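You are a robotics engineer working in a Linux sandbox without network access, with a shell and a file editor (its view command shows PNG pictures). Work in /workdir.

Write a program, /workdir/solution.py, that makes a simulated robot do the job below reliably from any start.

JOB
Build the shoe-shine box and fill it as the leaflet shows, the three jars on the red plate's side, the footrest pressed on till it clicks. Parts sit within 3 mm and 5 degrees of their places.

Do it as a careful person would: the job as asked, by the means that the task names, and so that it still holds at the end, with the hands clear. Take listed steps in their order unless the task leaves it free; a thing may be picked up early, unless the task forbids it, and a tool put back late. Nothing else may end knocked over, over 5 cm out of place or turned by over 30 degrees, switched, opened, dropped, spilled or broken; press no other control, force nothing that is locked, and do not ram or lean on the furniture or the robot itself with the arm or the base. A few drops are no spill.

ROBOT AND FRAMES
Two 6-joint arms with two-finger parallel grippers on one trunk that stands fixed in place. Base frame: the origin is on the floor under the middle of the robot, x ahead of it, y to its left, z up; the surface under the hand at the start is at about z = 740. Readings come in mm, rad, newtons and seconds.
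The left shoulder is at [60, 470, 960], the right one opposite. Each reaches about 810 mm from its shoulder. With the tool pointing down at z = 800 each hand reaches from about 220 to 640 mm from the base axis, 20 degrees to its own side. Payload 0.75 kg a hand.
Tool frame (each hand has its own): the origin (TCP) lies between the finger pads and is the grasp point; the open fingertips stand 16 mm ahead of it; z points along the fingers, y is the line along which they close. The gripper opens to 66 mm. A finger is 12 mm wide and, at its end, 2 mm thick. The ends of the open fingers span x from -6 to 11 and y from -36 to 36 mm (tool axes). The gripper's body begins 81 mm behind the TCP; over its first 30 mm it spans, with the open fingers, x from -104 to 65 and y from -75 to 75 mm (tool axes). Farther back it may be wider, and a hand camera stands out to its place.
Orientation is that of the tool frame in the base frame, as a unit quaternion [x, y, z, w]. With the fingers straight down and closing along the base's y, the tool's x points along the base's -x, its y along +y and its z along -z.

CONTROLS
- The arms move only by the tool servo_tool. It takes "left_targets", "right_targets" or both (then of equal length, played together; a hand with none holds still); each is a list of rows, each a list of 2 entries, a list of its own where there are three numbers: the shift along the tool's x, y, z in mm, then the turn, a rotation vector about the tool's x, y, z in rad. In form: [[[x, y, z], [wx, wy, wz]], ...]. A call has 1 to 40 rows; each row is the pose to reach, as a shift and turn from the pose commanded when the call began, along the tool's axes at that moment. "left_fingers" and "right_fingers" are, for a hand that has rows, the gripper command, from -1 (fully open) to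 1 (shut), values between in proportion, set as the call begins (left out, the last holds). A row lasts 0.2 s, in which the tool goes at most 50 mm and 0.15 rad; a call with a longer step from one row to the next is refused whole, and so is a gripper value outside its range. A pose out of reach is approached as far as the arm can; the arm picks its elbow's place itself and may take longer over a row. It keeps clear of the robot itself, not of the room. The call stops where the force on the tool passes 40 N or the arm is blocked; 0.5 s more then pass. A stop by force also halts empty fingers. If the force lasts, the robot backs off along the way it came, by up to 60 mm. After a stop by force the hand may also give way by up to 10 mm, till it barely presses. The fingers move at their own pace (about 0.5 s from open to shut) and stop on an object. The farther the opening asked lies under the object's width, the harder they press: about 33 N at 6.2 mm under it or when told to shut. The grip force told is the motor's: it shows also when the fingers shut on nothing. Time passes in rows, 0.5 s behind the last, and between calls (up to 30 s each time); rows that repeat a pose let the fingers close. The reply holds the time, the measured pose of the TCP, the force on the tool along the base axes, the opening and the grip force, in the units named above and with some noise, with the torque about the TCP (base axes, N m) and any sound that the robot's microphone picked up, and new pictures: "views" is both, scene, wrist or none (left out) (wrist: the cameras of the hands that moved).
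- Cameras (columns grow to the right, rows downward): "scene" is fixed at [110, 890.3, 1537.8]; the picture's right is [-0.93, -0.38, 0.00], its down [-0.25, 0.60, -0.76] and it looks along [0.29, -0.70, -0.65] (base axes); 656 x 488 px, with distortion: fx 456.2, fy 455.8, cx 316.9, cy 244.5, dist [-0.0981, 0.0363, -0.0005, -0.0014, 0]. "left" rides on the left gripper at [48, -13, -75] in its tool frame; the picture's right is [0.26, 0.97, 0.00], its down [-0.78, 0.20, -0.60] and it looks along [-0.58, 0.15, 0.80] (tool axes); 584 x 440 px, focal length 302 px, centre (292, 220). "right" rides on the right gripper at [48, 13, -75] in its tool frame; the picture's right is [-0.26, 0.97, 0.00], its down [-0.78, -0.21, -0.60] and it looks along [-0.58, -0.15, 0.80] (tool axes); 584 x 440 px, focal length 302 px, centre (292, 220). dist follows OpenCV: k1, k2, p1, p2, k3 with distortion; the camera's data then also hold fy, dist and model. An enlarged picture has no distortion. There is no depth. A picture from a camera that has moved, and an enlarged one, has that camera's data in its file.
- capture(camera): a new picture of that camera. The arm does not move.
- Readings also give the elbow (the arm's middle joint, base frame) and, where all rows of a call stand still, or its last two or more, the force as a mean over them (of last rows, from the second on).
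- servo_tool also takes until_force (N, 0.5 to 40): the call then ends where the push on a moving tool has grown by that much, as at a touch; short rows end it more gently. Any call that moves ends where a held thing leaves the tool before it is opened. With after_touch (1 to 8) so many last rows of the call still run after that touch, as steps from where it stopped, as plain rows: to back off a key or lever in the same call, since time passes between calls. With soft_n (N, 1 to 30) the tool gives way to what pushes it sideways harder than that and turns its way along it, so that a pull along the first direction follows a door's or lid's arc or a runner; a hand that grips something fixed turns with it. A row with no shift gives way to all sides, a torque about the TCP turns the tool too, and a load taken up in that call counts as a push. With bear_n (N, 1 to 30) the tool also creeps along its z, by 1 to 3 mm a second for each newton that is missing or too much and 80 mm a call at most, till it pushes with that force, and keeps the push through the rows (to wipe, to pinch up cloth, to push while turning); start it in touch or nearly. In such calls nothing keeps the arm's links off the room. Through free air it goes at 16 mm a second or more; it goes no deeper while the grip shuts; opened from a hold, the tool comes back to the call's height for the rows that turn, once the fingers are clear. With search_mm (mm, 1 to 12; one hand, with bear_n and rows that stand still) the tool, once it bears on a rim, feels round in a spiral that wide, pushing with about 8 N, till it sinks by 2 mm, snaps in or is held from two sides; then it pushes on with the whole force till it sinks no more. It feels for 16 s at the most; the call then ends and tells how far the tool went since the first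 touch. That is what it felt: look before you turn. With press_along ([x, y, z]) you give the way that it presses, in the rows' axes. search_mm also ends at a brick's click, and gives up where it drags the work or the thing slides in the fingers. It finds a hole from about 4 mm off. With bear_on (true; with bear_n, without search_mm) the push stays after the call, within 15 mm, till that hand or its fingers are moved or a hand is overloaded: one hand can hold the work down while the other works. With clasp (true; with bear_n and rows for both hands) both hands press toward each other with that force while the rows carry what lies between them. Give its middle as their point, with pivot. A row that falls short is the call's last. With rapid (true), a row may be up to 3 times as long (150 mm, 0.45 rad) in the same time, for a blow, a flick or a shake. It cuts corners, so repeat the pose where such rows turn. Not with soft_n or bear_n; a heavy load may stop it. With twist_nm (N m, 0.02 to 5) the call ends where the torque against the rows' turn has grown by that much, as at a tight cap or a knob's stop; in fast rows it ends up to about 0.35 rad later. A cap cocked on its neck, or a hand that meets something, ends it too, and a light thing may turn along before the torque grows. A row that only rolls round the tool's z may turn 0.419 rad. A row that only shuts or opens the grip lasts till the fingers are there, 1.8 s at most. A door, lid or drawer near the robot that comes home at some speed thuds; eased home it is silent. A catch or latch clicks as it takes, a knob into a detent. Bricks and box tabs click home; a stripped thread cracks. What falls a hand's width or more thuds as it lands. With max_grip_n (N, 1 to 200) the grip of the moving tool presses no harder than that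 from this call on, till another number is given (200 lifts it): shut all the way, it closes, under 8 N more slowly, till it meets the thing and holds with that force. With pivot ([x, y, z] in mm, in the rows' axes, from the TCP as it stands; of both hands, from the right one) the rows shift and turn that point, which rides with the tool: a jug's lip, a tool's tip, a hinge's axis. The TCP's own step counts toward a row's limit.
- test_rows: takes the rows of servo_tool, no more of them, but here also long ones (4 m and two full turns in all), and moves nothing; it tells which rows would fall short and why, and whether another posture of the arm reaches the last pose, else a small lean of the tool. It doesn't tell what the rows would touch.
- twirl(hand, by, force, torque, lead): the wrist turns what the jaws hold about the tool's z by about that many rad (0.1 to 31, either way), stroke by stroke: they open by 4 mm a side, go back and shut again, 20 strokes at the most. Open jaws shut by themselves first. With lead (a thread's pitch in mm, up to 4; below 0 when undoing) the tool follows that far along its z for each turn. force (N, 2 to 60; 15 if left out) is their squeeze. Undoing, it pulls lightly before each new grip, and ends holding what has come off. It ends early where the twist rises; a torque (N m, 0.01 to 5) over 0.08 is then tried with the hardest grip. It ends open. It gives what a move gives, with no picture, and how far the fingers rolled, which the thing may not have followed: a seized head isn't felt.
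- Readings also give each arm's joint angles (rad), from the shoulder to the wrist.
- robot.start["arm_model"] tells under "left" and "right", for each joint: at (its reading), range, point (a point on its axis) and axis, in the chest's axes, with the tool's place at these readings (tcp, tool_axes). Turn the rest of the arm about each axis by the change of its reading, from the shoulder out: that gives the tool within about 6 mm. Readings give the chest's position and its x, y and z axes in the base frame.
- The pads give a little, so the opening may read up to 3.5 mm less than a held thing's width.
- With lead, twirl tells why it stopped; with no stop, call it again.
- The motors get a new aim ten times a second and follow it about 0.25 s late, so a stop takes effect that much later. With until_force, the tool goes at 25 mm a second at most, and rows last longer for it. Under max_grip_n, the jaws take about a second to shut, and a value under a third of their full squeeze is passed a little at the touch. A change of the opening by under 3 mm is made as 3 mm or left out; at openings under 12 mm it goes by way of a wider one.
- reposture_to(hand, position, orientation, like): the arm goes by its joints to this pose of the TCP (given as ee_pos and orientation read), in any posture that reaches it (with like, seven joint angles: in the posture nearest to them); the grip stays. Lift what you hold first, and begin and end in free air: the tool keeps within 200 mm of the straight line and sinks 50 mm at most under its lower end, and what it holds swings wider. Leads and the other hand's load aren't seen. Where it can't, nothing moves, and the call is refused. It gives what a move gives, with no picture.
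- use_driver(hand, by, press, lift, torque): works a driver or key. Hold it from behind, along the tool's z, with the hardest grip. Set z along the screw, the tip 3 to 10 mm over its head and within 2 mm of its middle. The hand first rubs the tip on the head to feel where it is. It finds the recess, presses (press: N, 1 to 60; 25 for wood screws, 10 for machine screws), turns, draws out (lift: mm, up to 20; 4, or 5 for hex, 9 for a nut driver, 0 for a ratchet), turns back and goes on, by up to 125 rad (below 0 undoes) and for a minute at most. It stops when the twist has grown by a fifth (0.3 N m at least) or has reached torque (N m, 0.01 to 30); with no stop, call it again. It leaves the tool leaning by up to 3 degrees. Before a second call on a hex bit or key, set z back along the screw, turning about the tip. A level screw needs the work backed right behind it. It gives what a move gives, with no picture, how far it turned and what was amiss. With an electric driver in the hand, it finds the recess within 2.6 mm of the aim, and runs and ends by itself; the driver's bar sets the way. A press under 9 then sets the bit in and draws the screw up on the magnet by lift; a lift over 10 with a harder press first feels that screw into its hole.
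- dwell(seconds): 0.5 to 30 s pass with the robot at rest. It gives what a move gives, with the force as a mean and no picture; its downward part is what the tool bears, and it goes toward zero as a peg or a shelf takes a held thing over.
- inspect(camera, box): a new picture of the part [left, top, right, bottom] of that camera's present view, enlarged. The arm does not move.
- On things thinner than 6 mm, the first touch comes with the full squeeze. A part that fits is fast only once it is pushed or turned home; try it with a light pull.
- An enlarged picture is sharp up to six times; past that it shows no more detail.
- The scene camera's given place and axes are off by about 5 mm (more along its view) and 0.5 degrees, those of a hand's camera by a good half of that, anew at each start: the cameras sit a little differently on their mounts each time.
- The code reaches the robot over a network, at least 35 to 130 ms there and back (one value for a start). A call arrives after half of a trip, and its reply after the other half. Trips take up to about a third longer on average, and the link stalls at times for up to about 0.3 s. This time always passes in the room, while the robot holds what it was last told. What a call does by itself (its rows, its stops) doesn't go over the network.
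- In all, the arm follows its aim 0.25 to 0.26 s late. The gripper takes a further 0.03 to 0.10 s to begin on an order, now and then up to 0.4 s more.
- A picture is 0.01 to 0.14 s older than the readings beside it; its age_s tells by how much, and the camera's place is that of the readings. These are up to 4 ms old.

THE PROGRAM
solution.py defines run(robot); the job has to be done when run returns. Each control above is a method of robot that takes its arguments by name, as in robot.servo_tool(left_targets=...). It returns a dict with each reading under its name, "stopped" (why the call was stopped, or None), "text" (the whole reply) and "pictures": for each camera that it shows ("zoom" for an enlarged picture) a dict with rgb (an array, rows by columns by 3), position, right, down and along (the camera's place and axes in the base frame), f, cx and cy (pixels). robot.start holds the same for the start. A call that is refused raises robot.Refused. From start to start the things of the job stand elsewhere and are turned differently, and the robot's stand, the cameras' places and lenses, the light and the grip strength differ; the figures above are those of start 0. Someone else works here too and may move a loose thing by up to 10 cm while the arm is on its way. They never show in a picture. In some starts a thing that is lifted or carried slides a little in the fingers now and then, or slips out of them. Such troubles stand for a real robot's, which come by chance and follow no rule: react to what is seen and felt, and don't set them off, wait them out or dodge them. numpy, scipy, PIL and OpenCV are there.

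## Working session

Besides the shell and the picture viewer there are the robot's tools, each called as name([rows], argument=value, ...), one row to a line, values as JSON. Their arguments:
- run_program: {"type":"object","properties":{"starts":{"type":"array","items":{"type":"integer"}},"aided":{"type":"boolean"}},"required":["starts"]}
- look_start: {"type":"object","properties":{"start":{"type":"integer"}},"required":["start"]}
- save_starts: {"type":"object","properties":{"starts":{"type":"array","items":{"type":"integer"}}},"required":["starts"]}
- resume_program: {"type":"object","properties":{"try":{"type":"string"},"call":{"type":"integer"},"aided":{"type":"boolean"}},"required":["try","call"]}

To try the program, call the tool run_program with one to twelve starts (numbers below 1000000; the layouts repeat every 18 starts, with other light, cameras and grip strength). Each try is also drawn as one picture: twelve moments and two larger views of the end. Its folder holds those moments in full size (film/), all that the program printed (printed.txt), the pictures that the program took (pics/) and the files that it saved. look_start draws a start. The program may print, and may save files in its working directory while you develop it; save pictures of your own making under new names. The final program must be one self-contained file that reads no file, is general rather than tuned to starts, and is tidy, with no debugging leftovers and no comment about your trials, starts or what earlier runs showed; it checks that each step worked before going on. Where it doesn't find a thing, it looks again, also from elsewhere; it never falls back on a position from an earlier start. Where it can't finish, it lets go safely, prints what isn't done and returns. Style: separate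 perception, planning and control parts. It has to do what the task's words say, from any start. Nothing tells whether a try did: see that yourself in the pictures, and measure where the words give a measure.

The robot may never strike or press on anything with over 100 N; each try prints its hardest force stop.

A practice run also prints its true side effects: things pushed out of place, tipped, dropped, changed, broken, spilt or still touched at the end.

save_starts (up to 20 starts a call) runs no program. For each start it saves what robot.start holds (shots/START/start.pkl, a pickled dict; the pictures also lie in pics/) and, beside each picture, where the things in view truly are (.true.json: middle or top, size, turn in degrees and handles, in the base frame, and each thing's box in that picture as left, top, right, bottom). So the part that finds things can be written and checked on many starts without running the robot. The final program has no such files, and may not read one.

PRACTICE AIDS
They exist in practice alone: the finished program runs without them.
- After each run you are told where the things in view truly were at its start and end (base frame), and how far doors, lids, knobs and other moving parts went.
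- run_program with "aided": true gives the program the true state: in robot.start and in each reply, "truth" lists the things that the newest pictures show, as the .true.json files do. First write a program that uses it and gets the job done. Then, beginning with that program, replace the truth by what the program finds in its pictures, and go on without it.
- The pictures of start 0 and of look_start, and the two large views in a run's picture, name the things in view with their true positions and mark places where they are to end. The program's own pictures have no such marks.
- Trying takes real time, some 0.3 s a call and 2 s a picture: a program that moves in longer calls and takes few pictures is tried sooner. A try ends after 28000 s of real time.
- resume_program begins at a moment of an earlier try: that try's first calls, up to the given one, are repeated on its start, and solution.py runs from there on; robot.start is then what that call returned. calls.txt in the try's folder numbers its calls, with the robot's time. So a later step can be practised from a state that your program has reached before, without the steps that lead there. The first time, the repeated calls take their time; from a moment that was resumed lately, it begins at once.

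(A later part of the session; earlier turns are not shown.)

```bash
cd /workdir; cat src/g_*.py
```

```text
# ======================================================================================
# Planning: where things belong, and how they can be held
# ======================================================================================

FITS = {
    POST: (None, 7.0, 12.0, (0.3, 0.3, 0.35, 1.6, 1.6, 1.5)),
    LONG_PANEL: (POST, 114.0, WALL, (0.5, 0.4, 0.3, 1.0, 0.15, 0.2)),
    SHORT_PANEL: (POST, 67.0, WALL, (0.5, 0.4, 0.3, 1.0, 0.25, 0.3)),
    DIVIDER: (LONG_PANEL, 74.5, WALL, (0.5, 0.5, 0.3, 1.0, 0.2, 0.4)),
    HANDLE: (SHORT_PANEL, 121.5, WALL, (0.5, 0.4, 0.3, 0.8, 0.15, 0.2)),
    RAIL: (POST, POST_Y, 12.0, (1.5, 1.5, 0.4, 0.7, 0.3, 1.0)),
    FOOTREST: (HANDLE, 28.0, 9.0, (0.8, 1.8, 1.5, 1.5, 1.0, 1.0)),
}
STANDS = (None, 20.0, WALL, (4.0, 4.0, 0.2, 0.15, 0.15, 0.1))
TOLERANCE, ANGLE_TOLERANCE = 3.0, 5.0


class Goal:
    """A place in the box, in the floor's frame.

    A part meets its mates at two mouths, `span` either way along its x, and goes into them by
    `rise` mm. Then it is free to move within its `play`. A round thing has to stand within `limit` mm.
    """

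    def __init__(self, kind, x, y, z, yaw=0):
        self.kind, self.T, self.body = kind, upright(x, y, z, yaw * RAD), None
        self.limit = TOLERANCE - 1.3
        self.mate, self.span, self.rise, play = FITS.get(kind, STANDS)
        self.play = leeway(*play)
        self.ends = vec((-self.span, 0, kind.shape.low[2]), (self.span, 0, kind.shape.low[2]))
        self.mouths = self.ends + self.rise * UP


def leaflet_steps():
    """The leaflet's steps in their order; within a step the order is free."""
    corners = ((-1, -1), (1, -1), (1, 1), (-1, 1))
    return [
        [Goal(POST, sx * POST_X, sy * POST_Y, 0, 90 * k) for k, (sx, sy) in enumerate(corners)],
        [Goal(LONG_PANEL, 0, s * POST_Y, 0, 90 + 90 * s) for s in (-1, 1)],
        [Goal(SHORT_PANEL, s * POST_X, 0, 0, 90 * s) for s in (-1, 1)],
        [Goal(DIVIDER, s * DIVIDER_X, 0, 0, 90) for s in (-1, 1)],
        [Goal(HANDLE, 0, 0, 0)],
        [Goal(RAIL, s * POST_X, 0, 46, 90) for s in (-1, 1)],
        [Goal(kind, s * ITEM_X, -ITEM_Y, 0) for s, kind in ((0, BROWN_JAR), (-1, BLACK_JAR), (1, WHITE_JAR))],
        [Goal(kind, s * ITEM_X, ITEM_Y, 0) for s, kind in ((0, BRUSH), (-1, BOTTLE), (1, CAN))],
        [Goal(FOOTREST, 0, 0, 126)],
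    ]


class Box:
    """The box, as far as it is built."""

    def __init__(self, scene):
        self.scene, self.steps = scene, leaflet_steps()
        self.goals = [goal for step in self.steps for goal in step]

    def open_goals(self):
        """The empty goals of the first step that is not done."""
        steps = ([goal for goal in step if goal.body is None] for step in self.steps)
        return next((goals for goals in steps if goals), [])

    def loose(self, kind):
        return [body for body in self.scene.all(kind) if body.seat is None]

    def open_places(self, kind):
        """The poses in the box at which a missing thing of some kind may well be."""
        empty = [goal for goal in self.goals if goal.body is None]
        if kind.round:
            return [self.place(goal) @ shift(x, y) for goal in empty if goal.kind.round
                    for x, y in ((0, 0), (-10, -7), (-10, 7), (10, -7), (10, 7))]
        return [self.place(goal) for goal in empty if goal.kind is kind]

    def mates(self, goal):
        """The filled goals whose parts take a goal's two ends; none if that is the floor."""
        filled = [g for g in self.goals if g.kind is goal.mate and g.body is not None]
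        return [min(filled, key=lambda g: g.kind.shape.distance(apply(inverse(g.T), [mouth])))
                for mouth in apply(goal.T, goal.mouths) if filled]

    def lean(self, goal):
        """How far each of a goal's mouths is from its place, in its axes, as the mates really stand."""
        off = np.zeros((2, 3))
        for k, mate in enumerate(self.mates(goal)):
            off[k] = apply(inverse(goal.T) @ mate.body.T @ inverse(mate.T) @ goal.T, goal.mouths[k]) - goal.mouths[k]
        return off

    def place(self, goal):
        return self.scene.floor.world() @ goal.T

    def misfit(self, goal, body):
        """How far each end of a body is from its place, in the goal's axes."""
        return apply(inverse(self.place(goal)) @ body.world(), goal.ends) - goal.ends

    def error(self, goal, body):
        """How far a body is from its place, in mm at its middle and in degrees."""
        T = inverse(self.place(goal)) @ body.world()
        angle = tilt_of(T) if goal.kind.round else min(norm(rot_log(T[:3, :3] @ rot_z(goal.kind.same)), 1))
        off = apply(T, body.shape.middle) - body.shape.middle
        return norm(off * (1, 1, 0.4 if goal.kind.round else 1)), angle / RAD

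    def sits(self, goal, body):
        """Whether a body is at its place. One that fits into others cannot be as far off as it may seem."""
        distance, angle = self.error(goal, body)
        if goal.kind is FOOTREST:
            return distance < 2 * TOLERANCE and angle < 2 * ANGLE_TOLERANCE
        if goal.kind.round:
            return distance < goal.limit and angle < ANGLE_TOLERANCE
        return distance < TOLERANCE + 0.5 and angle < ANGLE_TOLERANCE + 1 and self.misfit(goal, body)[:, 2].max() < 2.5

    def displaced(self, goal):
        """Whether the part at a goal has clearly left its place."""
        if goal.kind is RAIL:
            return self.misfit(goal, goal.body)[:, 2].max() > 4.5
        covered = self.goals[-1].body is not None
        return goal.kind.round and self.error(goal, goal.body)[0] > goal.limit + 0.5 + 1.3 * covered

    def fill(self, goal, body):
        """Notes that a body sits at a goal, and so within the play that it has there."""
        belief, yaw = self.scene.belief, yaw_of(inverse(self.place(goal)) @ body.world())
        belief.attach(body, self.scene.floor)
        belief.turn(body, pose(rot_z(-yaw if goal.kind.round else wrap(yaw, np.pi) - yaw)))
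        if goal.kind.round:
            self.scene.stand(body)
        else:
            belief.loosen(body, wobble(body, 0.5))
            belief.update(body, self.scene.floor, goal.T, np.linalg.inv(0.4 * goal.play))
        goal.body, body.seat, body.play = body, goal.T, goal.play

    def release(self, body):
        """Notes that a body sits at no goal."""
        self.scene.belief.attach(body, None)
        for goal in self.goals:
            if goal.body is body:
                goal.body = body.seat = None

    def make_do(self, goals):
        """Gives some goals the job's whole tolerance; tells whether that has filled one."""
        for goal in goals:
            goal.limit = TOLERANCE
        self.take_stock()
        return any(goal.body for goal in goals)

    def take_stock(self):
        """Empties the goals whose parts are gone or off, and fills those at which a loose part sits."""
        for goal in self.goals:
            if goal.body not in self.scene.things:
                goal.body = None
            elif self.displaced(goal):
                self.release(goal.body)
            for body in self.loose(goal.kind):
                if goal.body is None and body.parent is None and self.sits(goal, body):
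                    self.fill(goal, body)


class Grasp:
    """A tool pose in a thing's frame, the thing's width there, and how unwelcome that hold is."""

    def __init__(self, T, width, cost=0.0):
        self.T, self.width, self.cost = T, width, cost
        self.opening = min(FULL_GAP, width + 13)


def pinches(point, closing, width, cost=0.0, ahead=0.0, count=24):
    """The grasps that close along an axis on a point, which lies `ahead` of the TCP."""
    y = unit(closing)
    z = unit(np.cross(y, np.cross(-UP, y))) if abs(y[2]) < 0.9 else vec(0, 1, 0)
    square_on = pose(np.c_[np.cross(y, z), y, z], point)
    back = pose(p=-FINGER_TIP * ahead / 16)
    return [Grasp(square_on @ pose(rot_y(pitch) @ rot_z(roll)) @ back, width, cost + ahead / 12)
            for pitch in np.arange(count) * 2 * np.pi / count for roll in HALVES]


def board_pinches(places, thickness, z=33):
    grasps = []
    for x in places:
        grasps += pinches((x, 0, z), (0, 1, 0), thickness, (x / 55) ** 2, count=48 if abs(x) > 90 else 24)
        grasps += pinches((x, 0, WALL / 2), UP, WALL, 3 + (x / 55) ** 2, 17 - thickness / 2)
    return grasps


def round_pinches(*levels):
    return [grasp for z, width, cost, ahead in levels
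            for grasp in pinches((0, 0, z), (0, 1, 0), width, cost, ahead, 48 if ahead > 12 else 24)]


def all_pinches(kind):
    if kind is POST:
        by_pin = [grasp for k, closing in enumerate(rot_z(np.arange(16) * np.pi / 16)[:, 0])
                  for grasp in pinches((0, 0, 54), closing, 9, 2.5, 12.5, 48)
                  if grasp.T[2, 2] < -0.3 and (grasp.T[2, 0] > 0.7 or (k % 2 == 0 and grasp.T[2, 0] > -0.3))]
        holds = (24, 0, 0), (36, 0.3, 0), (12, 1, 0), (23, 0.5, 8), (39, 0.5, 12)
        return by_pin + [grasp for closing in np.eye(3)[:2] for z, cost, ahead in holds
                         for grasp in pinches((0, 0, z), closing, 28, cost, ahead)]
    if kind is LONG_PANEL:
        return board_pinches((0, -22, 22, -58, 58, -75, 75, -92, 92, -106, 106), 10)
    if kind is SHORT_PANEL:
        return board_pinches((-18, 18, -33, 33, -48, 48), 10)
    if kind is DIVIDER:
        return board_pinches((20, 36, 52), 6)
    if kind is HANDLE:
        holds = (0, 120, 0), (22, 118, 0.2), (45, 114, 0.7), (62, 105, 1.3), (62, 60, 2), (0, 30, 2)
        return [grasp for x, z, cost in holds
                for grasp in pinches((x, 0, z), (0, 1, 0), 10, cost)] + board_pinches((105,), 10)
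    if kind is RAIL:
        holds = ((0, 1, 0), 28, 0, 13), ((0, 1, 0), 28, 0, 14.5), (UP, 12, 3, 12)
        return [grasp for x in (0, 25, 50) for closing, width, cost, ahead in holds
                for grasp in pinches((x, 0, 6), closing, width, cost + (x / 55) ** 2, ahead)]
    if kind is FOOTREST:
        holds = (11.4, UP, 22.8, 8), (6, (0, 1, 0), 32.2, 13)
        if_fallen = [grasp for x in (-45, 45) for z, closing, width, ahead in holds
                     for grasp in pinches((x, 0, z), closing, width, 4, ahead)]
        return if_fallen + [grasp for x, width in ((0, 53), (-30, 51), (30, 55)) for ahead in (2, 8)
                            for grasp in pinches((x, 0, 17), (0, 1, 0), width, (x / 25) ** 2, ahead)]
    if kind is BOTTLE:
        return round_pinches((93, 23.6, 0, 0), (94, 23.6, 0, 13), (55, 43.6, 0.5, 0), (30, 43.6, 1, 0))
    if kind is CAN:
        return round_pinches((85, 42, 0, 0), (91, 42, 0, 13), (60, 43.6, 0.3, 0), (35, 43.6, 1, 0))
    if kind is BRUSH:
        return round_pinches((67, 29.6, 0, 6), (67, 29.6, 0, 13), (70, 29.6, 1.5, 16), (42, 18, 1, 6), (24, 45, 2, 8))
    return round_pinches((45, 47, 0, 0), (54, 47, 0.3, 0), (55, 47, 0, 13), (22, 45, 1, 0))


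@functools.cache
def grasps_of(kind):
    """The grasps of a kind that leave room for the hand; its `same` turns give the others."""
    grasps = all_pinches(kind)
    poses, space = np.array([g.T for g in grasps]), Space([Body(kind)], ())
    opened, shut = (space.hand(poses, np.array([getattr(g, size) for g in grasps])) for size in ("opening", "width"))
    return list(itertools.compress(grasps, (opened > 1.5) & (shut > -1.4)))
```

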